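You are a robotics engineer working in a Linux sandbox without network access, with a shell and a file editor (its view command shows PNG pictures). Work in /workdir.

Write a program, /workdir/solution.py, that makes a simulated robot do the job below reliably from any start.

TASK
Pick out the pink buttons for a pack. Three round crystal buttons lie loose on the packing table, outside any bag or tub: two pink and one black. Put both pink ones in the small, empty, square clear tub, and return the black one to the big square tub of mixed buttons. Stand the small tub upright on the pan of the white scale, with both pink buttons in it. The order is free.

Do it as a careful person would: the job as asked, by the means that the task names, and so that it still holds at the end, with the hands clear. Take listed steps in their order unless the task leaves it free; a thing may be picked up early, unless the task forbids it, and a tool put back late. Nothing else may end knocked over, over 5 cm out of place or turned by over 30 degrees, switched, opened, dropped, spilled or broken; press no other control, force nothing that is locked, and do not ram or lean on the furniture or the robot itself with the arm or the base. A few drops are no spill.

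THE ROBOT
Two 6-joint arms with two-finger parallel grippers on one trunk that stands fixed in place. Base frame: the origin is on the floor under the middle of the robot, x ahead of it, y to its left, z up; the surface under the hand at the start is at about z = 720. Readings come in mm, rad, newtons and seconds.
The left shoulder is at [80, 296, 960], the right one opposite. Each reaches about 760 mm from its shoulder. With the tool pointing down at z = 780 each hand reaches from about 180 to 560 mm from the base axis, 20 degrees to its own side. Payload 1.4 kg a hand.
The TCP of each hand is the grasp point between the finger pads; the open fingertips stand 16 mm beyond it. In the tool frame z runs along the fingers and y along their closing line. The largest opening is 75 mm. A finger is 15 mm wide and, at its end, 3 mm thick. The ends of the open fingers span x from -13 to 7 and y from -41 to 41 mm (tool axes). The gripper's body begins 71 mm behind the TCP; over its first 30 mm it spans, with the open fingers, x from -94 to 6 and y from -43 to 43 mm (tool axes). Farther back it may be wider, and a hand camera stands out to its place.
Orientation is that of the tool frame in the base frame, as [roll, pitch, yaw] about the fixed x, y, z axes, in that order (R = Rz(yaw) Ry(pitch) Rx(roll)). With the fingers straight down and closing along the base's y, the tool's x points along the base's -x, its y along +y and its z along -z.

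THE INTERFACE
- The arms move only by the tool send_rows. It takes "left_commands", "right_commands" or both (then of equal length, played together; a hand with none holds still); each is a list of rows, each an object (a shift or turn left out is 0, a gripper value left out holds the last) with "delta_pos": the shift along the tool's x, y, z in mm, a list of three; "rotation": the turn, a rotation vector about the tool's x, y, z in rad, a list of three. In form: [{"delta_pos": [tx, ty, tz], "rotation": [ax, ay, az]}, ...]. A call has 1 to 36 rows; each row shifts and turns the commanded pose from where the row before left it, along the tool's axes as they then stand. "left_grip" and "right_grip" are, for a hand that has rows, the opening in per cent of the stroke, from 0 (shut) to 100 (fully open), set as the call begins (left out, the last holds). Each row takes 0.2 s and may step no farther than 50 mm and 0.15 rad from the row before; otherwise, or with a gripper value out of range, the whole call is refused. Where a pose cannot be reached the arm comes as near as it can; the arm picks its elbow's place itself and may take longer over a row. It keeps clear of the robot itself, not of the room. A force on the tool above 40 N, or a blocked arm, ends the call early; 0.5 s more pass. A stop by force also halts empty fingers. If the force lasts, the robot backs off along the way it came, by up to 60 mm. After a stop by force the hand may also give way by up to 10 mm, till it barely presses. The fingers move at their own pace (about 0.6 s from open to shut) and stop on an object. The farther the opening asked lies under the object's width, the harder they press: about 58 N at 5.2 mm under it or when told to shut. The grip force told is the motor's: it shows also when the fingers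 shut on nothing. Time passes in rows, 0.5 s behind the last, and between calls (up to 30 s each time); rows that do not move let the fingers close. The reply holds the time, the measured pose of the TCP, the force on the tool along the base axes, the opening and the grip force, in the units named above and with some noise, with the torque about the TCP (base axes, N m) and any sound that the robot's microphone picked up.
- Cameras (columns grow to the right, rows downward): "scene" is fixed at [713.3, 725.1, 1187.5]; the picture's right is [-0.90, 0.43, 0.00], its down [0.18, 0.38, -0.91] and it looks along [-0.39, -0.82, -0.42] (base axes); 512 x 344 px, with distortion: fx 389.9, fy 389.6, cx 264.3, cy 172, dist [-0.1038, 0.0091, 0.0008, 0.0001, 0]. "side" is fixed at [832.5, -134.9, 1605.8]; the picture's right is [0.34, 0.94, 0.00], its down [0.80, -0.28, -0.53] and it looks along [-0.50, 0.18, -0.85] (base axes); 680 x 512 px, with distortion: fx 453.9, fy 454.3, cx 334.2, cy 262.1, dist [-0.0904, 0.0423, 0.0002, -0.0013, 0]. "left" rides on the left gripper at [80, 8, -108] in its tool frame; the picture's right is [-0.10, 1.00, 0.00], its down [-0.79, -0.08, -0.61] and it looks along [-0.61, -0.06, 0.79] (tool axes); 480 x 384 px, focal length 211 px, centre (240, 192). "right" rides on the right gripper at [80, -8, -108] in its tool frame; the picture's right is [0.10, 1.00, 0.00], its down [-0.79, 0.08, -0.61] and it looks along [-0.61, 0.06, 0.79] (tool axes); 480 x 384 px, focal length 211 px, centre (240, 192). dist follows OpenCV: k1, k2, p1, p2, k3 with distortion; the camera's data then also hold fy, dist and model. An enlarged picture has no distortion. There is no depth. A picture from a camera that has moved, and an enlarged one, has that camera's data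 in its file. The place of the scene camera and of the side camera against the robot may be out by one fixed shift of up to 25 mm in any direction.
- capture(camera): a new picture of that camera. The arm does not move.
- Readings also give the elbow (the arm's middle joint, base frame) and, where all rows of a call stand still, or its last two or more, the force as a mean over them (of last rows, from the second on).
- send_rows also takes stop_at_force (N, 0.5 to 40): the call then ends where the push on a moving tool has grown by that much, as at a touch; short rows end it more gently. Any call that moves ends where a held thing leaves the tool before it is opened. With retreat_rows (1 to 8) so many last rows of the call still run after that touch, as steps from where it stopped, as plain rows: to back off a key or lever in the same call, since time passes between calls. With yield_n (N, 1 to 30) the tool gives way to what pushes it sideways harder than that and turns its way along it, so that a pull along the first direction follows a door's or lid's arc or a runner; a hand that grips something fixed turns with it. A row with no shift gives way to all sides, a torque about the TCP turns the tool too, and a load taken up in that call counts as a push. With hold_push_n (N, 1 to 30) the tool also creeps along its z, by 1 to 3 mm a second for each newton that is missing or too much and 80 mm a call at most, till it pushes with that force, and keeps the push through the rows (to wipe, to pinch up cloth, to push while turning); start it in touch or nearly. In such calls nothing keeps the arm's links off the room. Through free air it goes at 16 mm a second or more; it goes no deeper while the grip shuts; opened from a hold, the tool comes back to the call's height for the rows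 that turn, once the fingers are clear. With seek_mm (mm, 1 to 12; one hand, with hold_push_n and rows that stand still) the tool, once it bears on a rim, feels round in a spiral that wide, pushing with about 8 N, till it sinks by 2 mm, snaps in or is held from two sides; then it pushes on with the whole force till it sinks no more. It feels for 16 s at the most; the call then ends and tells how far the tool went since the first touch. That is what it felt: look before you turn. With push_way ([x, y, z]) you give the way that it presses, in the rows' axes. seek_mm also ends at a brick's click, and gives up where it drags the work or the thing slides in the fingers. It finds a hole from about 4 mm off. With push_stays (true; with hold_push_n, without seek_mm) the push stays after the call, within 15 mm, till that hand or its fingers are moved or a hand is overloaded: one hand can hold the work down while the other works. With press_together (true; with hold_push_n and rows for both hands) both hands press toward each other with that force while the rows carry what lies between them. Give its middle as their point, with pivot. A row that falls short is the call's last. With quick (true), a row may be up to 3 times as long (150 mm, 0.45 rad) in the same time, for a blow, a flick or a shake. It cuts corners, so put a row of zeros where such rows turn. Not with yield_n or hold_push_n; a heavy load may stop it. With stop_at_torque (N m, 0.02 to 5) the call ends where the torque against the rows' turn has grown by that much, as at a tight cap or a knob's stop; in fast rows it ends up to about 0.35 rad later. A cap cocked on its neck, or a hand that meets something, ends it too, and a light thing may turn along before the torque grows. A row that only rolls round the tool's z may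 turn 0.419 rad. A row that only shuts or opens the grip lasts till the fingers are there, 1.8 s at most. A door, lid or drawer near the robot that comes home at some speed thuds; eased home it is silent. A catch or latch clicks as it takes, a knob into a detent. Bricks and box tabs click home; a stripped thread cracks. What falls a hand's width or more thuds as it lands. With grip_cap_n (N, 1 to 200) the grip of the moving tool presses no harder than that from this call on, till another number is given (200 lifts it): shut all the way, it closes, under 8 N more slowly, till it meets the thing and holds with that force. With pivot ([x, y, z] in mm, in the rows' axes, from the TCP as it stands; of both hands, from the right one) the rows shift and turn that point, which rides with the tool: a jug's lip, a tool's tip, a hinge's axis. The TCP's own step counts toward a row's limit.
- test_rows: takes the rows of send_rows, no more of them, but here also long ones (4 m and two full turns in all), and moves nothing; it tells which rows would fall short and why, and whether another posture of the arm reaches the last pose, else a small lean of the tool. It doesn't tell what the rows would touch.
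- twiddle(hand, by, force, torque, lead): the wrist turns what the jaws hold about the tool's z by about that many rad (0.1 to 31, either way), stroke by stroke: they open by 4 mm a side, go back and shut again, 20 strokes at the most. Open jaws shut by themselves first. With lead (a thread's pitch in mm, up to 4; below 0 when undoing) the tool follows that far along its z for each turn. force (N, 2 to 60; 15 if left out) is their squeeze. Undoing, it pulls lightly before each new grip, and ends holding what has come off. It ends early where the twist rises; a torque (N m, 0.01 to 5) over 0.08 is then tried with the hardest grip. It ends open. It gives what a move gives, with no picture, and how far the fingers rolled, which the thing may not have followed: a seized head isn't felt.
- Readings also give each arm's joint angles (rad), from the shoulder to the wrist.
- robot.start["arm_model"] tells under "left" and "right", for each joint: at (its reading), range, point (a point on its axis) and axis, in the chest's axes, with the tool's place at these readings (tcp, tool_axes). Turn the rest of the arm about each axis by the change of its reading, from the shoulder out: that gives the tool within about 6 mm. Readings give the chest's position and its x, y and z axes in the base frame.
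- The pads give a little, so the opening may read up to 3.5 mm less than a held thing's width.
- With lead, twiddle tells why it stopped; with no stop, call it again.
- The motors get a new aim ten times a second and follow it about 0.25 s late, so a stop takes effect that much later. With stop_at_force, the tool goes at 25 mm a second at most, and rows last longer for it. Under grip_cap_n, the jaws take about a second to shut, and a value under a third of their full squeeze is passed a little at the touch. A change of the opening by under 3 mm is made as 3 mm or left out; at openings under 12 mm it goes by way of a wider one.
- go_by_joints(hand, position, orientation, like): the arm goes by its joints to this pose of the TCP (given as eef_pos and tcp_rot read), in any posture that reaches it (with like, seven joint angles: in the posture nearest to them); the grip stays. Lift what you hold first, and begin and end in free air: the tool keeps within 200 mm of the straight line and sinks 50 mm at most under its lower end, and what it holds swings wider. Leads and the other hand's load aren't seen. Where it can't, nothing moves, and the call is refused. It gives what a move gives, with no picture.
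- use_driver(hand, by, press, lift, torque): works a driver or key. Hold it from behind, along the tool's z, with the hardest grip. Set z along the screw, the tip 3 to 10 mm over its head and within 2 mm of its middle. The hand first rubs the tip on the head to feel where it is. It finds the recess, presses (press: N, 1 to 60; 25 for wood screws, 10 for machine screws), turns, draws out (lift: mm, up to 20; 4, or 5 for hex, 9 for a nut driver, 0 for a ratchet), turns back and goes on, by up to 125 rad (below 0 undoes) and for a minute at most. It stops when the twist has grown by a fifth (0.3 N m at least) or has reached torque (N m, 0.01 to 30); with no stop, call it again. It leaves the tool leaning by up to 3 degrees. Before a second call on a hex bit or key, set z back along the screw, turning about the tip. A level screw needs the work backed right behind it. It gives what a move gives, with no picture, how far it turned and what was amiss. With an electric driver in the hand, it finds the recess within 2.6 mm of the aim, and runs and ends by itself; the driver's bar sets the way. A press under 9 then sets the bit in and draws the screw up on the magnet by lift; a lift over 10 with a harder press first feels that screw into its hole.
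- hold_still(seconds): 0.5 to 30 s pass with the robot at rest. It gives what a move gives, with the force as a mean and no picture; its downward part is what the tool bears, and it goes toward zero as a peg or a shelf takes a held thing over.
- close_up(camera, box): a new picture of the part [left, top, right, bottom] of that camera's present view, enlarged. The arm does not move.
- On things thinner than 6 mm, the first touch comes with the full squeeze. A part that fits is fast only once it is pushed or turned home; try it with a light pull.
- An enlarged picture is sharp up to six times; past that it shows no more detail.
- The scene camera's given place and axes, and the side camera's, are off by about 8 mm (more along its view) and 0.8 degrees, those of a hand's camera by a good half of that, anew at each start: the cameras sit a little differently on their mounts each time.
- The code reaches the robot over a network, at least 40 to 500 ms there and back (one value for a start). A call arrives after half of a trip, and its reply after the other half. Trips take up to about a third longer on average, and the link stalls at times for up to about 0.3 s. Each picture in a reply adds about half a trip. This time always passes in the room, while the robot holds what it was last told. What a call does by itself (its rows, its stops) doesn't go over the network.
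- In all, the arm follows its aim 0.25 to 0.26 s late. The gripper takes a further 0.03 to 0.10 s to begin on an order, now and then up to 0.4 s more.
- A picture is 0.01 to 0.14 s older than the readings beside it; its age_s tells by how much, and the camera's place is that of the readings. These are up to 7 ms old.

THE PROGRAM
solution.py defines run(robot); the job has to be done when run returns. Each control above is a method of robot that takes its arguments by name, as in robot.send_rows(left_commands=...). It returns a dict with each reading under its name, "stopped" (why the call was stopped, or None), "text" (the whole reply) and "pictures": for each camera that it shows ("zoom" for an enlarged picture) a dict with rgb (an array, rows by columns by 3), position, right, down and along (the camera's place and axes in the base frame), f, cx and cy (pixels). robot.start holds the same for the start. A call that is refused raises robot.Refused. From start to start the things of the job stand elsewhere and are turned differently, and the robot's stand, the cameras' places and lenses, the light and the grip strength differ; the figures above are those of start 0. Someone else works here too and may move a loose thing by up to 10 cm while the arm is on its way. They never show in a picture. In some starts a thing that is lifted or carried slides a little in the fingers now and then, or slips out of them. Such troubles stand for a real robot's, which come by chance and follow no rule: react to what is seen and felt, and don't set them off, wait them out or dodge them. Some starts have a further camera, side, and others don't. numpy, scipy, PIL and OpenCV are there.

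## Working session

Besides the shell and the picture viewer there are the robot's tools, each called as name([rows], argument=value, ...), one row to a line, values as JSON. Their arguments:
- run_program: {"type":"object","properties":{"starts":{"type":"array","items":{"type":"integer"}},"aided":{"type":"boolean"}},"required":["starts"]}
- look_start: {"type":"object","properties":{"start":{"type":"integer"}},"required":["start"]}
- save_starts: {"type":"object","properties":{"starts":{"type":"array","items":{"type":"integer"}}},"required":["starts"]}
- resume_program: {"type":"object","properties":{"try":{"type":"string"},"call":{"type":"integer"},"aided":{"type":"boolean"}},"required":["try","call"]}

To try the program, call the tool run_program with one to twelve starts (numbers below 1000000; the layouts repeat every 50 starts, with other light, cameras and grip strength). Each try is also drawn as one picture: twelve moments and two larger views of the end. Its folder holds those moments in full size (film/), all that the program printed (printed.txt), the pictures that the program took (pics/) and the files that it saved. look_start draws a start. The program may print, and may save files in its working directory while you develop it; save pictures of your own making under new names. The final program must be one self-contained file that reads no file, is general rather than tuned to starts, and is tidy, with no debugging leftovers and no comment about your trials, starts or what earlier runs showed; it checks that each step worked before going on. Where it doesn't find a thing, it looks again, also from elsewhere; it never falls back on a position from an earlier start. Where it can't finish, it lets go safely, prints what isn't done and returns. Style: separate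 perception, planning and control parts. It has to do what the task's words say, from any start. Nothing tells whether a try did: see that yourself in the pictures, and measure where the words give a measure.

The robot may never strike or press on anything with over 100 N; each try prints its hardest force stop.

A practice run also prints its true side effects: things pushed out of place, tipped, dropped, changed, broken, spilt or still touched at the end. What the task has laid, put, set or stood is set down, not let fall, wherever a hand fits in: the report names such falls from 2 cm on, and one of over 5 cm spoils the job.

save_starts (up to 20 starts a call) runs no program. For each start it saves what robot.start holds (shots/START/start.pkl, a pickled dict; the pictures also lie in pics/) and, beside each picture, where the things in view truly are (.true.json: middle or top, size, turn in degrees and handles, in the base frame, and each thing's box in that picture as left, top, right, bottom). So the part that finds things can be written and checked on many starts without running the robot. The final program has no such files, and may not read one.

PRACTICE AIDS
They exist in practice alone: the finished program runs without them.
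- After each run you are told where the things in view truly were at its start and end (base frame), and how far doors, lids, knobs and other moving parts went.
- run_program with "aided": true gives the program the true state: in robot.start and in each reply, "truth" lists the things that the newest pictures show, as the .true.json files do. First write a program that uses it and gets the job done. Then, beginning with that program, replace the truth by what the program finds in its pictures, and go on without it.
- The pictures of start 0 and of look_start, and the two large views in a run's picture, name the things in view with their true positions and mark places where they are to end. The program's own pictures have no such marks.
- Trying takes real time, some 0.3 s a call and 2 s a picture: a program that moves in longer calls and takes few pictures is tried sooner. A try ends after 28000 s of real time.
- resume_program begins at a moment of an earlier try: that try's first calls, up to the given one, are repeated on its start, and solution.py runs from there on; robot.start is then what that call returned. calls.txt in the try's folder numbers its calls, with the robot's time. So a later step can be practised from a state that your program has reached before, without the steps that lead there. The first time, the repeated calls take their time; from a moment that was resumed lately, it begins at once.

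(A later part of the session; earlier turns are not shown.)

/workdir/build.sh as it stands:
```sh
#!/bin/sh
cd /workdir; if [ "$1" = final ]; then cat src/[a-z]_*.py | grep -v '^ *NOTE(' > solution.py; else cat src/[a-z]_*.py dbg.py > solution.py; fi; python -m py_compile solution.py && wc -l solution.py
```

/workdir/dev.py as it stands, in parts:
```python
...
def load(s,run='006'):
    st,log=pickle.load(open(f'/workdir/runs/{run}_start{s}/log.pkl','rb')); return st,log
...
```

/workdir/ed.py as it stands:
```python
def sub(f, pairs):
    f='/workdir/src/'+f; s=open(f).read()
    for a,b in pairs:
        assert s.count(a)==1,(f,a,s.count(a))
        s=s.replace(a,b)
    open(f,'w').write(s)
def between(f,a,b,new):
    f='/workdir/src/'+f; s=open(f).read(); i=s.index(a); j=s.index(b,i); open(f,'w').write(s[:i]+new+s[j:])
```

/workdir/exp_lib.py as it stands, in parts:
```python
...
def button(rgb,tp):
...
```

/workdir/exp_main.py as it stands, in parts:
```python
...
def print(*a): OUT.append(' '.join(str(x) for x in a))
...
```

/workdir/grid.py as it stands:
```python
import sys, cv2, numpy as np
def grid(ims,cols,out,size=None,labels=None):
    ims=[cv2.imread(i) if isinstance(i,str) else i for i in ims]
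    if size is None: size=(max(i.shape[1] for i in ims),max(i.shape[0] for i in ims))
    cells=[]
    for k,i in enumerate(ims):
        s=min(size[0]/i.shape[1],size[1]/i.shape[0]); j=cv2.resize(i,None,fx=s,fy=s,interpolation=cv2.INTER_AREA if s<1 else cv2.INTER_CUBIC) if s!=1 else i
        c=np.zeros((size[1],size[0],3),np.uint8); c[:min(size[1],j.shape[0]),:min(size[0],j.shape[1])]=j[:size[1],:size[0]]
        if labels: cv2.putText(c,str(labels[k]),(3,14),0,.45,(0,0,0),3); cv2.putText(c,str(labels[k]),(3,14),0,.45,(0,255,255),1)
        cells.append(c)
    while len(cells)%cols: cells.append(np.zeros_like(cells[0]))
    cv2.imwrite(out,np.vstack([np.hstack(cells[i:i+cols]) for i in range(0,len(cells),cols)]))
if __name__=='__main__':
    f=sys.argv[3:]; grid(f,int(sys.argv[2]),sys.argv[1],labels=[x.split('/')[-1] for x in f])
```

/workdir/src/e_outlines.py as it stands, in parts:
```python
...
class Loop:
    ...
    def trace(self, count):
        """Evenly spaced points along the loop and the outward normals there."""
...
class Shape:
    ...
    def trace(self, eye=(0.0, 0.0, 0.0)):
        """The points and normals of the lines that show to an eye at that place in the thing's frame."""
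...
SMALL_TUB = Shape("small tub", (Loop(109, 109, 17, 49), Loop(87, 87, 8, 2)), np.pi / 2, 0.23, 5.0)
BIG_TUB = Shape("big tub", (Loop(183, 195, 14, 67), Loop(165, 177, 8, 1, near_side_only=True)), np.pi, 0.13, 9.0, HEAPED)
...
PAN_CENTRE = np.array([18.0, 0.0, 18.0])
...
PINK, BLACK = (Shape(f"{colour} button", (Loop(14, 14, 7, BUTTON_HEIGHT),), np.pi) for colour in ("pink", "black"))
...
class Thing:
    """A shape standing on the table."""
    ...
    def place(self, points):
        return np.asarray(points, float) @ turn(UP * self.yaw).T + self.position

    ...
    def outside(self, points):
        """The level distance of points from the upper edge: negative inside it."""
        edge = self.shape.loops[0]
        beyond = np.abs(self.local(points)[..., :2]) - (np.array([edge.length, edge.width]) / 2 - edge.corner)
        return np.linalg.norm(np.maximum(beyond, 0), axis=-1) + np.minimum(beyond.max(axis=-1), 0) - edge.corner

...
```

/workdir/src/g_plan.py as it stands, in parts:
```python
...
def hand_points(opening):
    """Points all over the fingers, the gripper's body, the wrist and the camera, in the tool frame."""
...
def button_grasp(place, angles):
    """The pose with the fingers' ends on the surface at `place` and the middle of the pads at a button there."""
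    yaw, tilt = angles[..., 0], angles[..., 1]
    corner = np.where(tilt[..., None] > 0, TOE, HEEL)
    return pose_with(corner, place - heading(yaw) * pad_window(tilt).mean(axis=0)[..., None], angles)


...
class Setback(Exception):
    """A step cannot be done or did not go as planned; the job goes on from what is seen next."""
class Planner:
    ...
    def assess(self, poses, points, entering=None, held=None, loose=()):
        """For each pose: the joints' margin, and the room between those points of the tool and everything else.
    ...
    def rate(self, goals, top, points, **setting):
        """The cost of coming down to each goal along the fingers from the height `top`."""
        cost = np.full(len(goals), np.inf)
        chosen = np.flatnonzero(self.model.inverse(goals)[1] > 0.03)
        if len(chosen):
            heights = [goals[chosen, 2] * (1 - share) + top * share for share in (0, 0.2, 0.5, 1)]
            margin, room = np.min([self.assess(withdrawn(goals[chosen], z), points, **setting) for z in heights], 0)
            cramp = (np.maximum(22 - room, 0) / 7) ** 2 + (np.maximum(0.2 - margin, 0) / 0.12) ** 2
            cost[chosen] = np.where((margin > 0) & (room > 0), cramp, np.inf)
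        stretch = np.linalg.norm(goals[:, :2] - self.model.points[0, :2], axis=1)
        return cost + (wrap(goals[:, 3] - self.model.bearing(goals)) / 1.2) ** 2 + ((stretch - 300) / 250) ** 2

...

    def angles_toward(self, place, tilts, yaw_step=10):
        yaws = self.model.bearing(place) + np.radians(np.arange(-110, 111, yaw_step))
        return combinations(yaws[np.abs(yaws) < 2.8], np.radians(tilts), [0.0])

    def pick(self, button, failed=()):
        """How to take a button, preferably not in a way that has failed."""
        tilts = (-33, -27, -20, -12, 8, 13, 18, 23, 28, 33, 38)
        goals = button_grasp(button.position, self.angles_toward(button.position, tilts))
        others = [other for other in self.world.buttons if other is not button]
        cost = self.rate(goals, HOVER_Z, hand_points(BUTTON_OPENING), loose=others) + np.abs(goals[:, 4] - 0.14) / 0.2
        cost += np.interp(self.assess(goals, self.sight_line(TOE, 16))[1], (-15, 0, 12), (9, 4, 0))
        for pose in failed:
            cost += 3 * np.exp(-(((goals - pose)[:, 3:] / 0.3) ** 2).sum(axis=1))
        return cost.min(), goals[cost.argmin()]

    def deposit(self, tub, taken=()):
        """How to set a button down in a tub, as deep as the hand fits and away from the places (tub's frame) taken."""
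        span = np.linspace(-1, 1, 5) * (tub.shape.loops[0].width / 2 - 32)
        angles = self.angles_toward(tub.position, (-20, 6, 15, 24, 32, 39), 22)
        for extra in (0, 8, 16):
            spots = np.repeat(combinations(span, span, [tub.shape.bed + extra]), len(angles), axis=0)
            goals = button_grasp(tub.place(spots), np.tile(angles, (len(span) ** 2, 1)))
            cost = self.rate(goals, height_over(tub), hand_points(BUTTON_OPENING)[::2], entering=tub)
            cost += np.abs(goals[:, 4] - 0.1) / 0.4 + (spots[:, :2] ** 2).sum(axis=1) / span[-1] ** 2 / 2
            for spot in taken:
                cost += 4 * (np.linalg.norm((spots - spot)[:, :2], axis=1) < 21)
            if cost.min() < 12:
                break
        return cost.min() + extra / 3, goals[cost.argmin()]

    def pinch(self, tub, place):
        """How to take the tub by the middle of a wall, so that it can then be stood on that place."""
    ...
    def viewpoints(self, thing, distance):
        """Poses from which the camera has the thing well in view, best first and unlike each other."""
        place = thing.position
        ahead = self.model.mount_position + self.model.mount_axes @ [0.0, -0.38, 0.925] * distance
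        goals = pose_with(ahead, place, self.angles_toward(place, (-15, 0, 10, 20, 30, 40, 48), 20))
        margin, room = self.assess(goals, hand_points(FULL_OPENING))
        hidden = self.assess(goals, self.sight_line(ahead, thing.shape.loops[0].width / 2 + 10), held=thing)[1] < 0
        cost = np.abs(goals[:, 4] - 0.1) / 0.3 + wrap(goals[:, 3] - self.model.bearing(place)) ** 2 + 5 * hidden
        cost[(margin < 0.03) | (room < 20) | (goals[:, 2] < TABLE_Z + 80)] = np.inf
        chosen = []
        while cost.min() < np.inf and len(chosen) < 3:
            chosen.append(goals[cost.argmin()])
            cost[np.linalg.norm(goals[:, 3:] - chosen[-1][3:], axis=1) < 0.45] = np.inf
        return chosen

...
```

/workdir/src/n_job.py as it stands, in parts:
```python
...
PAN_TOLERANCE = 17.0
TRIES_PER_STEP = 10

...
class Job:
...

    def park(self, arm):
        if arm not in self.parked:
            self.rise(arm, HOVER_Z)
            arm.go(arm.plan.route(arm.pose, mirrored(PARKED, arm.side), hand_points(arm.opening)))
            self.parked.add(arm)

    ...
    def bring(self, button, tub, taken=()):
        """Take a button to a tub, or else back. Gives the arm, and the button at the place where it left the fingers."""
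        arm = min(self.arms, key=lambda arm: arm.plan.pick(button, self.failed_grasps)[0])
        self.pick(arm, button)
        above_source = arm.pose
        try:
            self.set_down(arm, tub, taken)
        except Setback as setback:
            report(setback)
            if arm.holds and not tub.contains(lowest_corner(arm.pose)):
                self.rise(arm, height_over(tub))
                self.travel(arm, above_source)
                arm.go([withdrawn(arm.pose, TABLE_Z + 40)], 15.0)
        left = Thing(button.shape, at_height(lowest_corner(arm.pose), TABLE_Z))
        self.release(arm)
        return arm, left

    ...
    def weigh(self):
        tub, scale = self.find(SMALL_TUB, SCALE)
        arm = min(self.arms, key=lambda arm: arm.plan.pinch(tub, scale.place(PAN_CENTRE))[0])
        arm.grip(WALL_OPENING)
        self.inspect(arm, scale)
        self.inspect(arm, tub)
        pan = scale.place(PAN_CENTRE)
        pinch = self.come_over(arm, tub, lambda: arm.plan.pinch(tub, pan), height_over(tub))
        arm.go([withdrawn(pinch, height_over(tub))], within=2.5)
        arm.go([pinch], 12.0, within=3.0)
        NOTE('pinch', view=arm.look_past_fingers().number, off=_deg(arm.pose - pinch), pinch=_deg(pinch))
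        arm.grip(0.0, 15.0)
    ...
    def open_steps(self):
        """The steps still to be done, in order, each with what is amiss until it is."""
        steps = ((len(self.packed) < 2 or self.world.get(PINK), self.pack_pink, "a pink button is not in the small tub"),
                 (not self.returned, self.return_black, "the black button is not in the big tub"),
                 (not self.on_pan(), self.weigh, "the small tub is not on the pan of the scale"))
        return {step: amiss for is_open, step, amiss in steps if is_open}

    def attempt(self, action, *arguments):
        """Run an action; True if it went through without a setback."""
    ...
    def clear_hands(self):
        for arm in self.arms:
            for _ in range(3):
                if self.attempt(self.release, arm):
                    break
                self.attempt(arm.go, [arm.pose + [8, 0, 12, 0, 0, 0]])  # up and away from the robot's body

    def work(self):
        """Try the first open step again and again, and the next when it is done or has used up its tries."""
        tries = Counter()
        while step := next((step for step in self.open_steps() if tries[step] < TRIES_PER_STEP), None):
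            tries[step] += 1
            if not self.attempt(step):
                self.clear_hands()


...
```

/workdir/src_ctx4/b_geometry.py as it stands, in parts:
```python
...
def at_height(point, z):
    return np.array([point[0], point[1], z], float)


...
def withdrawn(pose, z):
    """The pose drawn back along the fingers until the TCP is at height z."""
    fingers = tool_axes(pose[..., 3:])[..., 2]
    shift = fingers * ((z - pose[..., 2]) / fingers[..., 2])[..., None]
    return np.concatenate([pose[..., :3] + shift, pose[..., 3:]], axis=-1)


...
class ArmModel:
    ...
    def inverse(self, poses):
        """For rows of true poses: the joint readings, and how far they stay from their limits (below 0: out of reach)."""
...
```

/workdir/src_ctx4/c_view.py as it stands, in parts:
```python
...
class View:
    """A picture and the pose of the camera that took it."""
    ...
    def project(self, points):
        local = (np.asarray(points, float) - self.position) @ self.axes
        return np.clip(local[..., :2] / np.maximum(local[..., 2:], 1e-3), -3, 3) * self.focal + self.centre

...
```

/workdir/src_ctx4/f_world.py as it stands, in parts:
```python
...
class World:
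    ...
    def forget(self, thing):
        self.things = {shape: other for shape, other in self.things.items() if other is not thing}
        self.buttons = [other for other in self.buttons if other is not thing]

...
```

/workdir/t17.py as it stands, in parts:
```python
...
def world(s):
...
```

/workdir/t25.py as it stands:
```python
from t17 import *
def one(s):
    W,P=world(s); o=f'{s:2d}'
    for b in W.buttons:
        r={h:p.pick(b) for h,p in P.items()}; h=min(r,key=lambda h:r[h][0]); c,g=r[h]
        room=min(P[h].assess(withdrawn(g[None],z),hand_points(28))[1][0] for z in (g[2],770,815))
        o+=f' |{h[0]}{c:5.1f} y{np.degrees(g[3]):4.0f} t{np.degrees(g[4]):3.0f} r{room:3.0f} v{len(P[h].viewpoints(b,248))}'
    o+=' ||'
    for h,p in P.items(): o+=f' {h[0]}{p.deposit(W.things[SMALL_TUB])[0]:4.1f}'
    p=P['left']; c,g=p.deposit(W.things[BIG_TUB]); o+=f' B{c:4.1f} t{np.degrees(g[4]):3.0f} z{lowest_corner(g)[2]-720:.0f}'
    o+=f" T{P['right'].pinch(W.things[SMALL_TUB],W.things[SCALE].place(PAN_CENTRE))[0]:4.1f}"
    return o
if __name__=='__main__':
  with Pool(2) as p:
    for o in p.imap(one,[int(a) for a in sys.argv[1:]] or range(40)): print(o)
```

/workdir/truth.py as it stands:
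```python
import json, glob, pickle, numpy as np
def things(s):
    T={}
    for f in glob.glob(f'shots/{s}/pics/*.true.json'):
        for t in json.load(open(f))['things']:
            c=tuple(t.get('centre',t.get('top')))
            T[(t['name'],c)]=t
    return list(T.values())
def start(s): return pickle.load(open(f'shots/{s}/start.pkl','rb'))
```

resume_program(try="020_start54", call=7)

```text
start 54: the program ran to its end; ended at 13 s after 10 calls; force stops 0; side effects: none; picture: runs/022_start54/film.png
truly, at the start (base frame, mm): crystal button middle [547.0, 155.0, 723.0], turned 94.0 degrees; small tub middle [353.0, 32.0, 745.0], turned 96.0 degrees; crystal button middle [277.0, -163.0, 723.0], turned -30.0 degrees; button scale pan top [528.0, -180.0, 738.0], turned -90.0 degrees; crystal button middle [477.0, 176.0, 723.0], turned -50.0 degrees; square tub middle [566.0, 27.0, 754.0], turned -90.0 degrees; button scale tare button middle [424.0, -235.0, 739.0], slid to -0.0 (shut 0.0, open 2.0); button scale middle [510.0, -180.0, 729.0], turned -90.0 degrees; lilac crystal button middle [524.0, 499.0, 728.0], turned 55.0 degrees; lilac crystal button middle [525.0, 484.0, 728.0], turned 84.0 degrees; crystal button middle [523.0, 534.0, 727.0], turned -24.0 degrees; lilac crystal button middle [534.0, 474.0, 729.0], turned 42.0 degrees; crystal button middle [524.0, 549.0, 727.0], turned -37.0 degrees; lilac crystal button middle [538.0, 500.0, 730.0], turned 84.0 degrees; lilac crystal button middle [522.0, 584.0, 728.0], turned -72.0 degrees; lilac crystal button middle [548.0, 476.0, 732.0], turned -13.0 degrees
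truly, at the end (base frame, mm): crystal button middle [547.0, 155.0, 723.0], turned 94.0 degrees; small tub middle [353.0, 32.0, 745.0], turned 96.0 degrees; crystal button middle [277.0, -163.0, 723.0], turned -30.0 degrees; button scale pan top [528.0, -180.0, 738.0], turned -90.0 degrees; crystal button middle [477.0, 176.0, 723.0], turned -50.0 degrees; square tub middle [566.0, 27.0, 754.0], turned -90.0 degrees; button scale tare button middle [424.0, -235.0, 739.0], slid to -0.0 (shut 0.0, open 2.0); lilac crystal button middle [603.0, 287.0, 723.0], turned -6.0 degrees; lilac crystal button middle [614.0, 261.0, 723.0], turned 26.0 degrees; lilac crystal button middle [616.0, 280.0, 723.0], turned 4.0 degrees; lilac crystal button middle [617.0, 296.0, 723.0], turned -76.0 degrees; lilac crystal button middle [628.0, 268.0, 723.0], turned 86.0 degrees; lilac crystal button middle [534.0, 474.0, 729.0], turned 42.0 degrees; lilac crystal button middle [525.0, 484.0, 728.0], turned 84.0 degrees; small zip bag middle [634.0, 287.0, 724.0], its own corners [[582.0, 296.0, 725.0], [606.0, 242.0, 725.0], [687.0, 277.0, 722.0], [662.0, 332.0, 721.0]], 100% lying open; lilac crystal button middle [631.0, 301.0, 723.0], turned -36.0 degrees
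truly, parts that move: button scale tare button slides from 0 (shut) to 2 (open) mm: -0 at the start, -0 to -0 on the way, -0 at the end
```

```bash
cd /workdir; ./build.sh; cat > t31.py <<'E'
from dev import *
from grid import grid
import glob
O=pickle.load(open(sorted(glob.glob('runs/*_start54/hand.pkl'))[-1],'rb')); ims=[]
for pos,rot,p in O:
    v=View(p); R=Rotation.from_euler('xyz',rot).as_matrix(); im=cv2.resize((255*(p['rgb'][...,::-1]/255.)**0.6).astype(np.uint8),None,fx=1.25,fy=1.25)
    for q in v.project(hand_points(75)@R.T+pos): cv2.circle(im,(int(q[0]*1.25),int(q[1]*1.25)),1,(0,255,255),-1)
    q=v.project(np.array([80,8,-108.])@R.T+pos); cv2.circle(im,(int(q[0]*1.25),int(q[1]*1.25)),3,(0,0,255),-1)
    ims.append(im)
grid(ims,2,'v/a.png',size=(640,430))
E
python t31.py
```

```text
1548 solution.py
```

View /workdir/v/a.png

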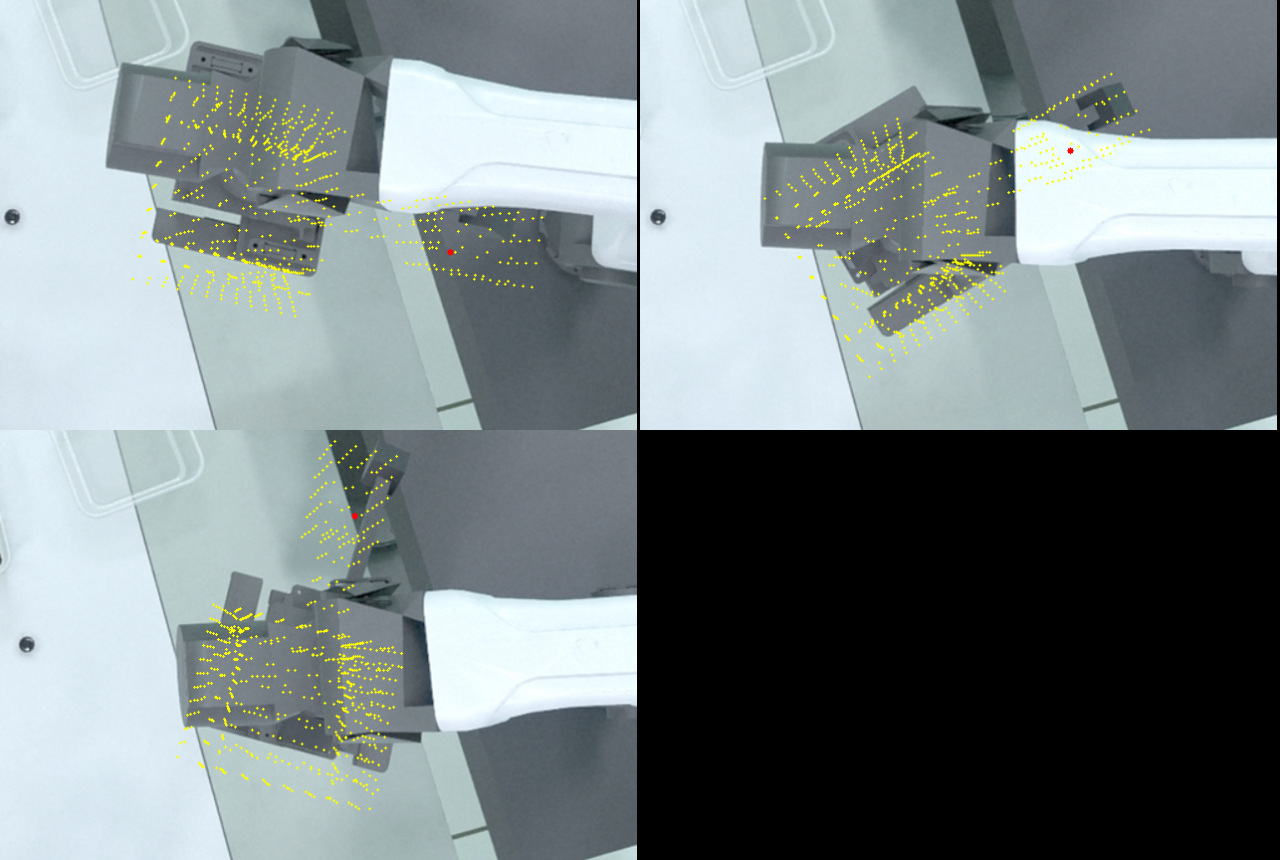

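```bash
cd /workdir; cat > t32.py <<'E'
from t17 import *
def detail(s,k):
    W,P=world(s); b=W.buttons[k]; print(s,b.position,{t.shape.name:round(float(t.outside(b.position)),0) for t in W.things.values()})
    for h,p in P.items():
      for roll in (0,-6,6):
        A=p.angles_toward(b.position,np.r_[-40:-10:5,-6,0,8:41:4],5); A[:,2]=np.radians(roll); G=button_grasp(b.position,A)
        pts=hand_points(28); mg=p.model.inverse(G)[1]; G=G[mg>0.03]
        if not len(G): continue
        room=np.min([p.assess(withdrawn(G,z),pts)[1] for z in (G[:,2],G[:,2]+16,G[:,2]+40,G[:,2]*0+815)],0)
        o=''
        for lo,hi in((-45,-25),(-25,0),(0,25),(25,34),(34,41)):
            m=(np.degrees(G[:,4])>lo)&(np.degrees(G[:,4])<=hi)
            if m.any(): i=np.flatnonzero(m)[room[m].argmax()]; o+=f' | y{np.degrees(G[i,3]):.0f} t{np.degrees(G[i,4]):.0f} r{room[i]:.0f}'
        print('  ',h,roll,o)
if __name__=='__main__':
    for s,k in((27,1),(32,0),(4,1),(33,1)): detail(s,k)
E
python t32.py
```

```text
27 [512. 199. 720.] {'small tub': 82.0, 'big tub': 23.0, 'scale': 244.0}
   left 0  | y97 t-40 r-6 | y-123 t-6 r-4 | y2 t24 r-3 | y-13 t32 r-1 | y-18 t40 r4
   left -6  | y97 t-35 r-1 | y97 t-20 r-1 | y82 t24 r-2 | y-8 t32 r0 | y-18 t40 r3
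   left 6  | y-103 t-25 r-6 | y-123 t-6 r-0 | y-83 t24 r-2 | y-78 t32 r-0 | y-23 t40 r4
32 [ 176. -103.  720.] {'small tub': 140.0, 'big tub': 333.0, 'scale': 174.0}
   left 0  | y1 t-40 r12 | y-4 t-20 r-9 | y-84 t16 r-23 | y-154 t32 r-23 | y-159 t40 r-17
   left -6  | y-9 t-40 r13 | y-39 t-20 r-7 | y-89 t8 r-19 | y-94 t32 r-20 | y-159 t40 r-13
   left 6  | y6 t-40 r13 | y36 t-20 r-8 | y-4 t12 r-23 | y-159 t32 r-22 | y-159 t36 r-21
   right 0  | y-0 t-40 r13 | y-0 t-20 r-9 | y85 t16 r-23 | y150 t32 r-23 | y140 t40 r-20
   right -6  | y-5 t-40 r13 | y-50 t-20 r-7 | y-15 t12 r-23 | y155 t32 r-22 | y145 t36 r-22
   right 6  | y5 t-40 r13 | y60 t-20 r-6 | y90 t8 r-19 | y90 t32 r-19 | y150 t40 r-15
4 [547. 155. 720.] {'small tub': 163.0, 'big tub': 36.0, 'scale': 250.0, 'oblong tub': 294.0}
   left 0  | y88 t-25 r34 | y88 t-15 r36 | y88 t8 r19 | y-92 t32 r12 | y-92 t40 r22
   left -6  | y88 t-25 r34 | y88 t-15 r36 | y78 t8 r16 | y-87 t32 r13 | y-87 t40 r22
   left 6  | y88 t-25 r34 | y88 t-15 r36 | y-92 t24 r3 | y-92 t32 r13 | y-92 t40 r22
33 [524. 200. 720.] {'small tub': 244.0, 'big tub': 29.0, 'scale': 295.0}
   left 0  | y83 t-25 r27 | y83 t-15 r29 | y83 t8 r14 | y-97 t32 r6 | y-97 t40 r16
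   left -6  | y83 t-25 r27 | y83 t-15 r29 | y83 t8 r14 | y-92 t32 r7 | y-92 t40 r15
   left 6  | y83 t-25 r27 | y83 t-15 r29 | y83 t8 r14 | y-102 t32 r7 | y-102 t40 r15
```

```bash
cd /workdir; python - <<'E'
from ed import sub,between
sub('g_plan.py',[
("        tilts = (-33, -27, -20, -12, 8, 13, 18, 23, 28, 33, 38)\n        goals = button_grasp(button.position, self.angles_toward(button.position, tilts))",
 "        tilts = (-33, -27, -20, -12, 8, 13, 18, 23, 28, 33, 37, 40)\n        goals = button_grasp(button.position, self.angles_toward(button.position, tilts, 7.5))"),
("loose=others) + np.abs(goals[:, 4] - 0.14) / 0.2\n","loose=others)\n        cost += np.interp(np.degrees(goals[:, 4]), (-33, 8, 28, 40), (3.5, 0, 1.7, 7))\n"),
("cost[chosen] = np.where((margin > 0) & (room > 0), cramp, np.inf)","cost[chosen] = np.where((margin > 0) & (room > -3), cramp, np.inf)"),
("np.radians(np.arange(-110, 111, yaw_step))","np.radians(np.arange(-112.5, 113, yaw_step))"),
("(-20, 6, 15, 24, 32, 39), 22)","(-20, 6, 15, 24, 32, 40), 22.5)"),
("(-15, 0, 10, 20, 30, 40, 48), 20)","(-15, 0, 10, 20, 30, 40, 48), 22.5)"),
("def angles_toward(self, place, tilts, yaw_step=10):","def angles_toward(self, place, tilts, yaw_step=7.5):"),
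("button.position, tilts, 7.5))","button.position, tilts))"),
])
E
./build.sh; python t25.py 4 15 18 22 25 27 31 32 33 36 37 2>&1 | sed 's/  */ /g; s/ v3//g'; cat > t33.py <<'E'
from t17 import *
def one(s):
    W,P=world(s); o=f'{s:2d}'; W.buttons=[]
    for sh in (BIG_TUB,SMALL_TUB):
      tub=W.things[sh]; rim,n=sh.loops[0].trace(12)
      for d in (0,12,25):
        o+=' '
        for q in tub.place(rim+d*n):
            b=Thing(PINK,at_height(q,720))
            if q[0]>620 or q[0]<175 or any(t.outside(q)<5 for t in W.things.values() if t is not tub): o+='_'; continue
            c=min(p.pick(b)[0] for p in P.values()); o+='#' if c==np.inf else str(min(9,int(c/3)))
    return o
if __name__=='__main__':
  with Pool(2) as p:
    for o in p.imap(one,[0,4,9,20,27,33]): print(o)
E
time python t33.py
```

```text
1549 solution.py
 4 |r 0.1 y 55 t 8 r 27 |l 5.7 y 81 t-27 r 32 |l 0.5 y -2 t 8 r 19 || l 0.6 r 0.7 B 1.5 t 15 z9 T 3.3
15 |l 0.3 y -72 t 8 r 22 |l 4.7 y -1 t 13 r 9 |l 0.0 y 3 t 8 r 92 || l 0.9 r 0.8 B 0.6 t 6 z9 T 4.4
18 |r 0.1 y 74 t 8 r 28 |l 3.7 y -2 t 28 r 13 |l 0.4 y 2 t 8 r 76 || l 0.7 r 0.9 B 2.1 t 24 z9 T 3.3
22 |r 0.0 y 34 t 8 r 42 |l 1.3 y -7 t 13 r 88 |l 5.4 y -3 t 33 r132 || l 1.4 r 1.3 B19.4 t 40 z25 T 5.0
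25 |r 0.1 y 52 t 8 r 30 |l 6.5 y -17 t 33 r 16 |l 0.0 y -9 t 8 r 57 || l 0.7 r 0.9 B 1.5 t 15 z9 T 3.3
27 |r 0.0 y 52 t 8 r 23 |l 14.7 y -20 t 40 r 3 |l 0.5 y -1 t 8 r 18 || l 0.6 r 1.6 B 2.0 t 24 z9 T 5.0
31 |r 0.0 y 36 t 8 r 30 |l 3.4 y -49 t 28 r 14 |l 0.4 y 7 t 8 r 97 || l 0.4 r 1.5 B 2.3 t 15 z9 T 4.3
32 |r 12.5 y 7 t-33 r 4 v2 |l 0.2 y -45 t 8 r 21 |l 0.0 y -14 t 8 r 32 || l 0.4 r 0.7 B 1.4 t 15 z9 T 2.9
33 |r 4.6 y 67 t-33 r 15 |l 6.0 y 85 t-33 r 26 |l 1.4 y -16 t 13 r 19 || l 1.3 r 2.9 B 0.9 t 6 z9 T 3.6
36 |r 0.2 y 35 t 8 r 41 |l 7.7 y -30 t 37 r 18 |l 0.3 y 1 t 8 r 81 || l 0.4 r 0.8 B 2.9 t 32 z9 T 3.8
37 |r 0.0 y 40 t 8 r 26 |l 5.4 y -15 t 33 r 46 |l 0.3 y -17 t 8 r 64 || l 0.6 r 0.9 B 7.7 t 40 z9 T 4.5
 0 877###79#___ 555#6655#___ 222422447___ 4##466###555 3662334##333 134211244122
 4 ____77###87# ____555#688# ____22374668 4#73677##4## 3652445##344 233122444212
 9 __#88###878# __#55555565# ___222222557 35546#____#5 232234____43 111113____21
20 788##877#### 55566587#_## 222433_56__# 5##4#6###555 366344###323 244122###222
27 _____7####__ _____55#76__ _____23524__ 4###664557## 244443234554 112221122432
33 _87####8#___ _5465655#___ _22322344___ 355456#___#6 222233____43 111111____31
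real	2m34.743s
user	4m24.744s
sys	0m17.559s
```

```bash
cd /workdir; python - <<'E'
from ed import sub,between
sub('n_job.py',[
("TRIES_PER_STEP = 10","TRIES_PER_STEP = 8"),
("""        arm = min(self.arms, key=lambda arm: arm.plan.pick(button, self.failed_grasps)[0])
        self.pick(arm, button)
""","""        arm = self.best_arm(lambda plan: plan.pick(button, self.failed_grasps)[0] + plan.deposit(tub, taken)[0] / 3, button)
        self.pick(arm, button)
"""),
("""        arm = min(self.arms, key=lambda arm: arm.plan.pinch(tub, scale.place(PAN_CENTRE))[0])
""","""        arm = self.best_arm(lambda plan: plan.pinch(tub, scale.place(PAN_CENTRE))[0], tub)
"""),
("""    def park(self, arm):""","""    def best_arm(self, rate, thing):
        \"\"\"The arm whose plan for moving the thing costs least. If neither has one, the thing is sought afresh.\"\"\"
        costs = [rate(arm.plan) for arm in self.arms]
        if min(costs) == np.inf:
            self.world.forget(thing)
            raise Setback(f"neither hand can move the {thing.shape.name} to its place")
        return self.arms[np.argmin(costs)]

    def park(self, arm):"""),
("""        \"\"\"Try the first open step again and again, and the next when it is done or has used up its tries.\"\"\"
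        tries = Counter()
        while step := next((step for step in self.open_steps() if tries[step] < TRIES_PER_STEP), None):
            tries[step] += 1
            if not self.attempt(step):
                self.clear_hands()
""","""        \"\"\"Try the first open step until it is done or has used up its tries, then the next; and all that twice.\"\"\"
        tries = Counter()
        for allowed in (TRIES_PER_STEP, 2 * TRIES_PER_STEP):
            while step := next((step for step in self.open_steps() if tries[step] < allowed), None):
                tries[step] += 1
                if not self.attempt(step):
                    self.clear_hands()
"""),
])
E
./build.sh; python - <<'E'
import glob,re,numpy as np
for f in sorted(glob.glob('/workdir/runs/0*/out.txt')):
    if int(f.split('/')[3][:3])<9: continue
    for l in open(f):
        m=re.search(r'sight.*thing=(.*) ok=(\w+).*moved=\[(.*?)\]',l)
        if m and np.linalg.norm(np.array(m[3].split(),float))>15: print(f.split('/')[3],l.split()[0],m[1],m[3])
E
ls runs | sed 's/.*start//' | sort -n | uniq | tr '\n' ' '
```

```text
1558 solution.py
011_start2 [111] black 26.2 -7.2  0. 
011_start2 [113] black -28.5  -1.1   0. 
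011_start2 [157] big tub 16.7  5.   0. 
013_start32 [387] small tub -27.1  28.5   0. 
013_start32 [465] black button  4.  38.1  0. 
013_start37 [199] big tub -24.9  26.9   0. 
015_start33 [201] black button   2.9 -17.8   0. 
016_start27 [143] pink button -16.   -0.8   0. 
020_start53 [207] big tub -18.4  24.6   0. 
020_start54 [245] pink button 40.8  8.4  0. 
020_start54 [287] pink button  33.4 -39.9   0. 
0 1 2 3 4 5 6 7 8 9 11 12 13 14 18 19 21 22 23 26 27 28 29 31 32 33 36 37 38 52 53 54 55 56 57 60 61 
```

```bash
cd /workdir; for f in runs/01[356]_start*/out.txt; do awk -v f=$f '/asked=\[ ?0\./{exit} /TRUEBUTTON/{n++} /MOVED/{print f, $0} END{if(n>4)print f, n}' $f; done | cut -c1-200
```

```text
runs/013_start32/out.txt [296] MOVED name=small tub since=295 was=[279.0, 71.0, 745.0] now=[253.0, 99.0, 745.0] yaw=[-48. -31.]
```

run_program(starts=[54,77,83,65,75,72,86])

```text
start 54: the program ran to its end; ended at 285 s after 243 calls; force stops 0; side effects: none; picture: runs/023_start54/film.png
truly, at the start (base frame, mm): crystal button middle [547.0, 155.0, 723.0], turned 94.0 degrees; small tub middle [353.0, 32.0, 745.0], turned 96.0 degrees; crystal button middle [277.0, -163.0, 723.0], turned -30.0 degrees; button scale pan top [528.0, -180.0, 738.0], turned -90.0 degrees; crystal button middle [477.0, 176.0, 723.0], turned -50.0 degrees; square tub middle [566.0, 27.0, 754.0], turned -90.0 degrees; button scale tare button middle [424.0, -235.0, 739.0], slid to -0.0 (shut 0.0, open 2.0); button scale middle [510.0, -180.0, 729.0], turned -90.0 degrees; lilac crystal button middle [524.0, 499.0, 728.0], turned 55.0 degrees; lilac crystal button middle [525.0, 484.0, 728.0], turned 84.0 degrees; crystal button middle [523.0, 534.0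, 727.0], turned -24.0 degrees; lilac crystal button middle [534.0, 474.0, 729.0], turned 42.0 degrees; crystal button middle [524.0, 549.0, 727.0], turned -37.0 degrees; lilac crystal button middle [538.0, 500.0, 730.0], turned 84.0 degrees; lilac crystal button middle [522.0, 584.0, 728.0], turned -72.0 degrees; lilac crystal button middle [548.0, 476.0, 732.0], turned -13.0 degrees
truly, at the end (base frame, mm): crystal button middle [537.0, -150.0, 745.0], turned -55.0 degrees; small tub middle [528.0, -175.0, 763.0], turned 82.0 degrees; crystal button middle [518.0, -178.0, 745.0], turned -24.0 degrees; button scale pan top [528.0, -180.0, 738.0], turned -90.0 degrees; crystal button middle [525.0, 49.0, 734.0], turned 74.0 degrees; square tub middle [566.0, 27.0, 754.0], turned -90.0 degrees; button scale tare button middle [424.0, -235.0, 739.0], slid to -0.0 (shut 0.0, open 2.0); lilac crystal button middle [525.0, 484.0, 728.0], turned 84.0 degrees; lilac crystal button middle [524.0, 499.0, 728.0], turned 55.0 degrees; lilac crystal button middle [534.0, 474.0, 729.0], turned 42.0 degrees; crystal button middle [523.0, 534.0, 727.0], turned -24.0 degrees; lilac crystal button middle [538.0, 500.0, 730.0], turned 84.0 degrees; crystal button middle [524.0, 549.0, 727.0], turned -37.0 degrees; lilac crystal button middle [548.0, 476.0, 732.0], turned -13.0 degrees; narrow zip bag of seven lilac buttons middle [554.0, 488.0, 735.0], its own corners [[507.0, 511.0, 730.0], [510.0, 459.0, 729.0], [603.0, 464.0, 738.0], [599.0, 517.0, 739.0]], 100% lying open; lilac crystal button middle [551.0, 495.0, 732.0], turned -43.0 degrees
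truly, parts that move: button scale tare button slides from 0 (shut) to 2 (open) mm: -0 at the start, -0 to -0 on the way, -0 at the end
Done.

start 77: the program ran to its end; ended at 316 s after 249 calls; force stops 0; side effects: none; picture: runs/023_start77/film.png
truly, at the start (base frame, mm): crystal button middle [512.0, 199.0, 723.0], turned 139.0 degrees; small tub middle [388.0, 142.0, 745.0], turned 26.0 degrees; crystal button middle [277.0, -18.0, 723.0], turned 159.0 degrees; button scale pan top [578.0, -130.0, 738.0], turned -90.0 degrees; crystal button middle [449.0, 241.0, 723.0], turned 4.0 degrees; square tub middle [633.0, 155.0, 754.0], turned -90.0 degrees; button scale tare button middle [474.0, -185.0, 739.0], slid to -0.0 (shut 0.0, open 2.0); button scale middle [560.0, -130.0, 729.0], turned -90.0 degrees
truly, at the end (base frame, mm): crystal button middle [564.0, -125.0, 745.0], turned 135.0 degrees; small tub middle [586.0, -128.0, 763.0], turned -4.0 degrees; crystal button middle [587.0, -102.0, 745.0], turned 164.0 degrees; button scale pan top [578.0, -130.0, 738.0], turned -90.0 degrees; crystal button middle [602.0, 190.0, 738.0], turned 37.0 degrees; square tub middle [635.0, 154.0, 754.0], turned -91.0 degrees; button scale tare button middle [474.0, -185.0, 739.0], slid to -0.0 (shut 0.0, open 2.0); lilac crystal button middle [588.0, 550.0, 730.0], turned 84.0 degrees; narrow zip bag of seven lilac buttons middle [604.0, 538.0, 735.0], its own corners [[557.0, 561.0, 730.0], [560.0, 509.0, 729.0], [653.0, 514.0, 738.0], [649.0, 567.0, 739.0]], 100% lying open; lilac crystal button middle [601.0, 545.0, 732.0], turned -43.0 degrees; narrow zip bag of lilac buttons and one blue middle [608.0, 538.0, 727.0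], its own corners [[656.0, 514.0, 729.0], [653.0, 567.0, 729.0], [560.0, 562.0, 726.0], [563.0, 509.0, 725.0]], 100% lying open
truly, parts that move: button scale tare button slides from 0 (shut) to 2 (open) mm: -0 at the start, -0 to -0 on the way, -0 at the end
Done.

start 83: the program ran to its end; ended at 333 s after 277 calls; force stops 0; side effects: none; picture: runs/023_start83/film.png
truly, at the start (base frame, mm): crystal button middle [524.0, 200.0, 723.0], turned 5.0 degrees; small tub middle [217.0, 163.0, 745.0], turned -106.0 degrees; crystal button middle [201.0, -122.0, 723.0], turned -132.0 degrees; button scale pan top [478.0, -180.0, 738.0], turned -90.0 degrees; crystal button middle [579.0, 223.0, 723.0], turned 34.0 degrees; square tub middle [550.0, 69.0, 754.0], turned -7.0 degrees; button scale tare button middle [374.0, -235.0, 739.0], slid to -0.0 (shut 0.0, open 2.0); button scale middle [460.0, -180.0, 729.0], turned -90.0 degrees; lilac crystal button middle [553.0, 287.0, 723.0], turned -6.0 degrees; lilac crystal button middle [564.0, 261.0, 723.0], turned 26.0 degrees; lilac crystal button middle [566.0, 280.0, 723.0], turned 4.0 degrees; lilac crystal button middle [567.0, 296.0, 723.0], turned -76.0 degrees; lilac crystal button middle [578.0, 268.0, 723.0], turned 86.0 degrees; small zip bag middle [584.0, 287.0, 724.0], its own corners [[532.0, 296.0, 725.0], [556.0, 242.0, 725.0], [637.0, 277.0, 722.0], [612.0, 332.0, 721.0]], 100% lying open; lilac crystal button middle [586.0, 287.0, 723.0], turned -86.0 degrees; lilac crystal button middle [581.0, 301.0, 723.0], turned -36.0 degrees
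truly, at the end (base frame, mm): crystal button middle [450.0, -208.0, 745.0], turned 128.0 degrees; small tub middle [477.0, -177.0, 763.0], turned -178.0 degrees; crystal button middle [494.0, -188.0, 745.0], turned 33.0 degrees; button scale pan top [478.0, -180.0, 738.0], turned -90.0 degrees; crystal button middle [522.0, 107.0, 734.0], turned -11.0 degrees; square tub middle [550.0, 69.0, 754.0], turned -7.0 degrees; button scale tare button middle [374.0, -235.0, 739.0], slid to -0.0 (shut 0.0, open 2.0); lilac crystal button middle [475.0, 484.0, 728.0], turned 84.0 degrees; lilac crystal button middle [474.0, 499.0, 728.0], turned 55.0 degrees; lilac crystal button middle [489.0, 487.0, 729.0], turned -66.0 degrees; lilac crystal button middle [488.0, 500.0, 730.0], turned 84.0 degrees; crystal button middle [473.0, 534.0, 727.0], turned -24.0 degrees; narrow zip bag of seven lilac buttons middle [504.0, 488.0, 735.0], its own corners [[457.0, 511.0, 730.0], [460.0, 459.0, 729.0], [553.0, 464.0, 738.0], [549.0, 517.0, 739.0]], 100% lying open; crystal button middle [474.0, 549.0, 727.0], turned -37.0 degrees; lilac crystal button middle [501.0, 495.0, 732.0], turned -43.0 degrees; narrow zip bag of lilac buttons and one blue middle [508.0, 488.0, 727.0], its own corners [[556.0, 464.0, 729.0], [553.0, 517.0, 729.0], [460.0, 512.0, 726.0], [463.0, 459.0, 725.0]], 100% lying open
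truly, parts that move: button scale tare button slides from 0 (shut) to 2 (open) mm: -0 at the start, -0 to -0 on the way, -0 at the end
Done.

start 65: the program ran to its end; ended at 318 s after 257 calls; force stops 0; side effects: none; picture: runs/023_start65/film.png
truly, at the start (base frame, mm): crystal button middle [408.0, 319.0, 723.0], turned 34.0 degrees; small tub middle [249.0, 158.0, 745.0], turned -14.0 degrees; crystal button middle [349.0, 39.0, 723.0], turned 155.0 degrees; button scale pan top [528.0, -130.0, 738.0], turned -90.0 degrees; crystal button middle [550.0, 227.0, 723.0], turned -125.0 degrees; square tub middle [512.0, 88.0, 754.0], turned 94.0 degrees; button scale tare button middle [424.0, -185.0, 739.0], slid to -0.0 (shut 0.0, open 2.0); button scale middle [510.0, -130.0, 729.0], turned -90.0 degrees; lilac crystal button middle [603.0, 337.0, 723.0], turned -6.0 degrees; lilac crystal button middle [614.0, 311.0, 723.0], turned 26.0 degrees; lilac crystal button middle [616.0, 330.0, 723.0], turned 4.0 degrees; lilac crystal button middle [617.0, 346.0, 723.0], turned -76.0 degrees; lilac crystal button middle [628.0, 318.0, 723.0], turned 86.0 degrees; small zip bag middle [634.0, 337.0, 724.0], its own corners [[582.0, 346.0, 725.0], [607.0, 292.0, 725.0], [687.0, 327.0, 722.0], [662.0, 382.0, 721.0]], 100% lying open; lilac crystal button middle [631.0, 351.0, 723.0], turned -36.0 degrees; lilac crystal button middle [636.0, 337.0, 723.0], turned -86.0 degrees
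truly, at the end (base frame, mm): crystal button middle [535.0, -140.0, 745.0], turned -117.0 degrees; small tub middle [536.0, -128.0, 763.0], turned -85.0 degrees; crystal button middle [560.0, -126.0, 745.0], turned 74.0 degrees; button scale pan top [528.0, -130.0, 738.0], turned -90.0 degrees; crystal button middle [479.0, 77.0, 736.0], turned -74.0 degrees; square tub middle [512.0, 88.0, 754.0], turned 94.0 degrees; button scale tare button middle [424.0, -185.0, 739.0], slid to -0.0 (shut 0.0, open 2.0); lilac crystal button middle [525.0, 534.0, 728.0], turned 84.0 degrees; lilac crystal button middle [524.0, 549.0, 728.0], turned 55.0 degrees; lilac crystal button middle [539.0, 537.0, 729.0], turned -66.0 degrees; lilac crystal button middle [548.0, 526.0, 732.0], turned -13.0 degrees; lilac crystal button middle [538.0, 550.0, 730.0], turned 84.0 degrees; crystal button middle [523.0, 584.0, 727.0], turned -24.0 degrees; narrow zip bag of seven lilac buttons middle [554.0, 538.0, 735.0], its own corners [[507.0, 561.0, 730.0], [510.0, 509.0, 729.0], [603.0, 514.0, 738.0], [599.0, 567.0, 739.0]], 100% lying open; lilac crystal button middle [551.0, 545.0, 732.0], turned -43.0 degrees; crystal button middle [524.0, 599.0, 727.0], turned -37.0 degrees
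truly, parts that move: button scale tare button slides from 0 (shut) to 2 (open) mm: -0 at the start, -0 to -0 on the way, -0 at the end
Done.

start 75: the program ran to its end; ended at 301 s after 267 calls; force stops 0; side effects: none; picture: runs/023_start75/film.png
truly, at the start (base frame, mm): crystal button middle [350.0, 252.0, 723.0], turned -26.0 degrees; small tub middle [379.0, 34.0, 745.0], turned -161.0 degrees; crystal button middle [285.0, -172.0, 723.0], turned -93.0 degrees; button scale pan top [528.0, -180.0, 738.0], turned -90.0 degrees; crystal button middle [674.0, 201.0, 723.0], turned -70.0 degrees; square tub middle [586.0, 52.0, 754.0], turned -178.0 degrees; button scale tare button middle [424.0, -235.0, 739.0], slid to -0.0 (shut 0.0, open 2.0); button scale middle [510.0, -180.0, 729.0], turned -90.0 degrees; lilac crystal button middle [603.0, 287.0, 723.0], turned -6.0 degrees; lilac crystal button middle [614.0, 261.0, 723.0], turned 26.0 degrees; lilac crystal button middle [616.0, 280.0, 723.0], turned 4.0 degrees; lilac crystal button middle [617.0, 296.0, 723.0], turned -76.0 degrees; lilac crystal button middle [628.0, 268.0, 723.0], turned 86.0 degrees; small zip bag middle [634.0, 287.0, 724.0], its own corners [[582.0, 296.0, 725.0], [606.0, 242.0, 725.0], [687.0, 277.0, 722.0], [662.0, 332.0, 721.0]], 100% lying open; lilac crystal button middle [636.0, 287.0, 723.0], turned -86.0 degrees; lilac crystal button middle [631.0, 301.0, 723.0], turned -36.0 degrees
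truly, at the end (base frame, mm): crystal button middle [528.0, -152.0, 745.0], turned -75.0 degrees; small tub middle [528.0, -176.0, 763.0], turned 180.0 degrees; crystal button middle [505.0, -175.0, 745.0], turned -112.0 degrees; button scale pan top [528.0, -180.0, 738.0], turned -90.0 degrees; crystal button middle [550.0, 53.0, 733.0], turned -73.0 degrees; square tub middle [586.0, 52.0, 754.0], turned -178.0 degrees; button scale tare button middle [424.0, -235.0, 739.0], slid to -0.0 (shut 0.0, open 2.0); lilac crystal button middle [525.0, 484.0, 728.0], turned 84.0 degrees; lilac crystal button middle [534.0, 474.0, 729.0], turned 42.0 degrees; lilac crystal button middle [539.0, 487.0, 729.0], turned -66.0 degrees; lilac crystal button middle [538.0, 500.0, 730.0], turned 84.0 degrees; lilac crystal button middle [548.0, 476.0, 732.0], turned -13.0 degrees; narrow zip bag of seven lilac buttons middle [554.0, 488.0, 735.0], its own corners [[507.0, 511.0, 730.0], [510.0, 459.0, 729.0], [603.0, 464.0, 738.0], [599.0, 517.0, 739.0]], 100% lying open; lilac crystal button middle [551.0, 495.0, 732.0], turned -43.0 degrees; lilac crystal button middle [557.0, 482.0, 727.0], turned -59.0 degrees; lilac crystal button middle [551.0, 530.0, 733.0], turned -53.0 degrees
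truly, parts that move: button scale tare button slides from 0 (shut) to 2 (open) mm: -0 at the start, -0 to -0 on the way, -0 at the end
Done.

start 72: the program ran to its end; ended at 348 s after 290 calls; force stops 0; side effects: none; picture: runs/023_start72/film.png
truly, at the start (base frame, mm): crystal button middle [673.0, 273.0, 723.0], turned -85.0 degrees; small tub middle [499.0, -18.0, 745.0], turned -99.0 degrees; crystal button middle [322.0, -126.0, 723.0], turned -179.0 degrees; button scale pan top [628.0, -280.0, 738.0], turned -90.0 degrees; crystal button middle [590.0, 232.0, 723.0], turned -138.0 degrees; square tub middle [713.0, -13.0, 754.0], turned -102.0 degrees; button scale tare button middle [524.0, -335.0, 739.0], slid to -0.0 (shut 0.0, open 2.0); hanging shirt middle [516.0, 755.0, 1187.0], its own corners [[219.0, 767.0, 918.0], [814.0, 741.0, 876.0], [713.0, 755.0, 1479.0], [314.0, 755.0, 1482.0]], 12% lying open; button scale middle [610.0, -280.0, 729.0], turned -90.0 degrees
truly, at the end (base frame, mm): crystal button middle [652.0, -269.0, 745.0], turned -141.0 degrees; small tub middle [630.0, -279.0, 763.0], turned -140.0 degrees; crystal button middle [627.0, -272.0, 745.0], turned 137.0 degrees; button scale pan top [628.0, -280.0, 738.0], turned -90.0 degrees; crystal button middle [635.0, 76.0, 742.0], turned 148.0 degrees; square tub middle [694.0, -5.0, 754.0], turned -99.0 degrees; button scale tare button middle [524.0, -335.0, 739.0], slid to -0.0 (shut 0.0, open 2.0)
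truly, parts that move: button scale tare button slides from 0 (shut) to 2 (open) mm: -0 at the start, -0 to -0 on the way, -0 at the end
Done.

start 86: the program ran to its end; ended at 411 s after 317 calls; force stops 0; side effects: none; picture: runs/023_start86/film.png
truly, at the start (base frame, mm): crystal button middle [501.0, 304.0, 723.0], turned -20.0 degrees; small tub middle [328.0, 79.0, 745.0], turned 43.0 degrees; crystal button middle [407.0, -60.0, 723.0], turned -134.0 degrees; button scale pan top [578.0, -180.0, 738.0], turned -90.0 degrees; crystal button middle [679.0, 216.0, 723.0], turned -129.0 degrees; square tub middle [656.0, 69.0, 754.0], turned 168.0 degrees; button scale tare button middle [474.0, -235.0, 739.0], slid to -0.0 (shut 0.0, open 2.0); button scale middle [560.0, -180.0, 729.0], turned -90.0 degrees; lilac crystal button middle [574.0, 499.0, 728.0], turned 55.0 degrees; crystal button middle [573.0, 534.0, 727.0], turned -24.0 degrees; lilac crystal button middle [575.0, 484.0, 728.0], turned 84.0 degrees; lilac crystal button middle [584.0, 474.0, 729.0], turned 42.0 degrees; lilac crystal button middle [588.0, 500.0, 730.0], turned 84.0 degrees; lilac crystal button middle [589.0, 487.0, 729.0], turned -66.0 degrees; lilac crystal button middle [598.0, 476.0, 732.0], turned -13.0 degrees; narrow zip bag of eight lilac buttons middle [600.0, 542.0, 734.0], its own corners [[647.0, 518.0, 728.0], [644.0, 571.0, 729.0], [552.0, 566.0, 738.0], [555.0, 513.0, 737.0]], 100% lying open
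truly, at the end (base frame, mm): crystal button middle [585.0, -182.0, 745.0], turned -158.0 degrees; small tub middle [578.0, -177.0, 763.0], turned -32.0 degrees; crystal button middle [575.0, -161.0, 745.0], turned 150.0 degrees; button scale pan top [578.0, -180.0, 738.0], turned -90.0 degrees; crystal button middle [632.0, 100.0, 733.0], turned -6.0 degrees; square tub middle [656.0, 69.0, 754.0], turned 168.0 degrees; button scale tare button middle [474.0, -235.0, 739.0], slid to -0.0 (shut 0.0, open 2.0); lilac crystal button middle [575.0, 484.0, 728.0], turned 84.0 degrees; lilac crystal button middle [574.0, 499.0, 728.0], turned 55.0 degrees; lilac crystal button middle [584.0, 474.0, 729.0], turned 42.0 degrees; crystal button middle [573.0, 534.0, 727.0], turned -24.0 degrees; lilac crystal button middle [589.0, 487.0, 729.0], turned -66.0 degrees; lilac crystal button middle [588.0, 500.0, 730.0], turned 84.0 degrees; lilac crystal button middle [598.0, 476.0, 732.0], turned -13.0 degrees; narrow zip bag of seven lilac buttons middle [604.0, 488.0, 735.0], its own corners [[557.0, 511.0, 730.0], [560.0, 459.0, 729.0], [653.0, 464.0, 738.0], [649.0, 517.0, 739.0]], 100% lying open; lilac crystal button middle [601.0, 495.0, 732.0], turned -43.0 degrees
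truly, parts that move: button scale tare button slides from 0 (shut) to 2 (open) mm: -0 at the start, -0 to -0 on the way, -0 at the end
Setback: the left arm was stopped: stopped in row 1 (left hand): the held thing left the tool; the commanded pose is now the measured one.
Done.
```

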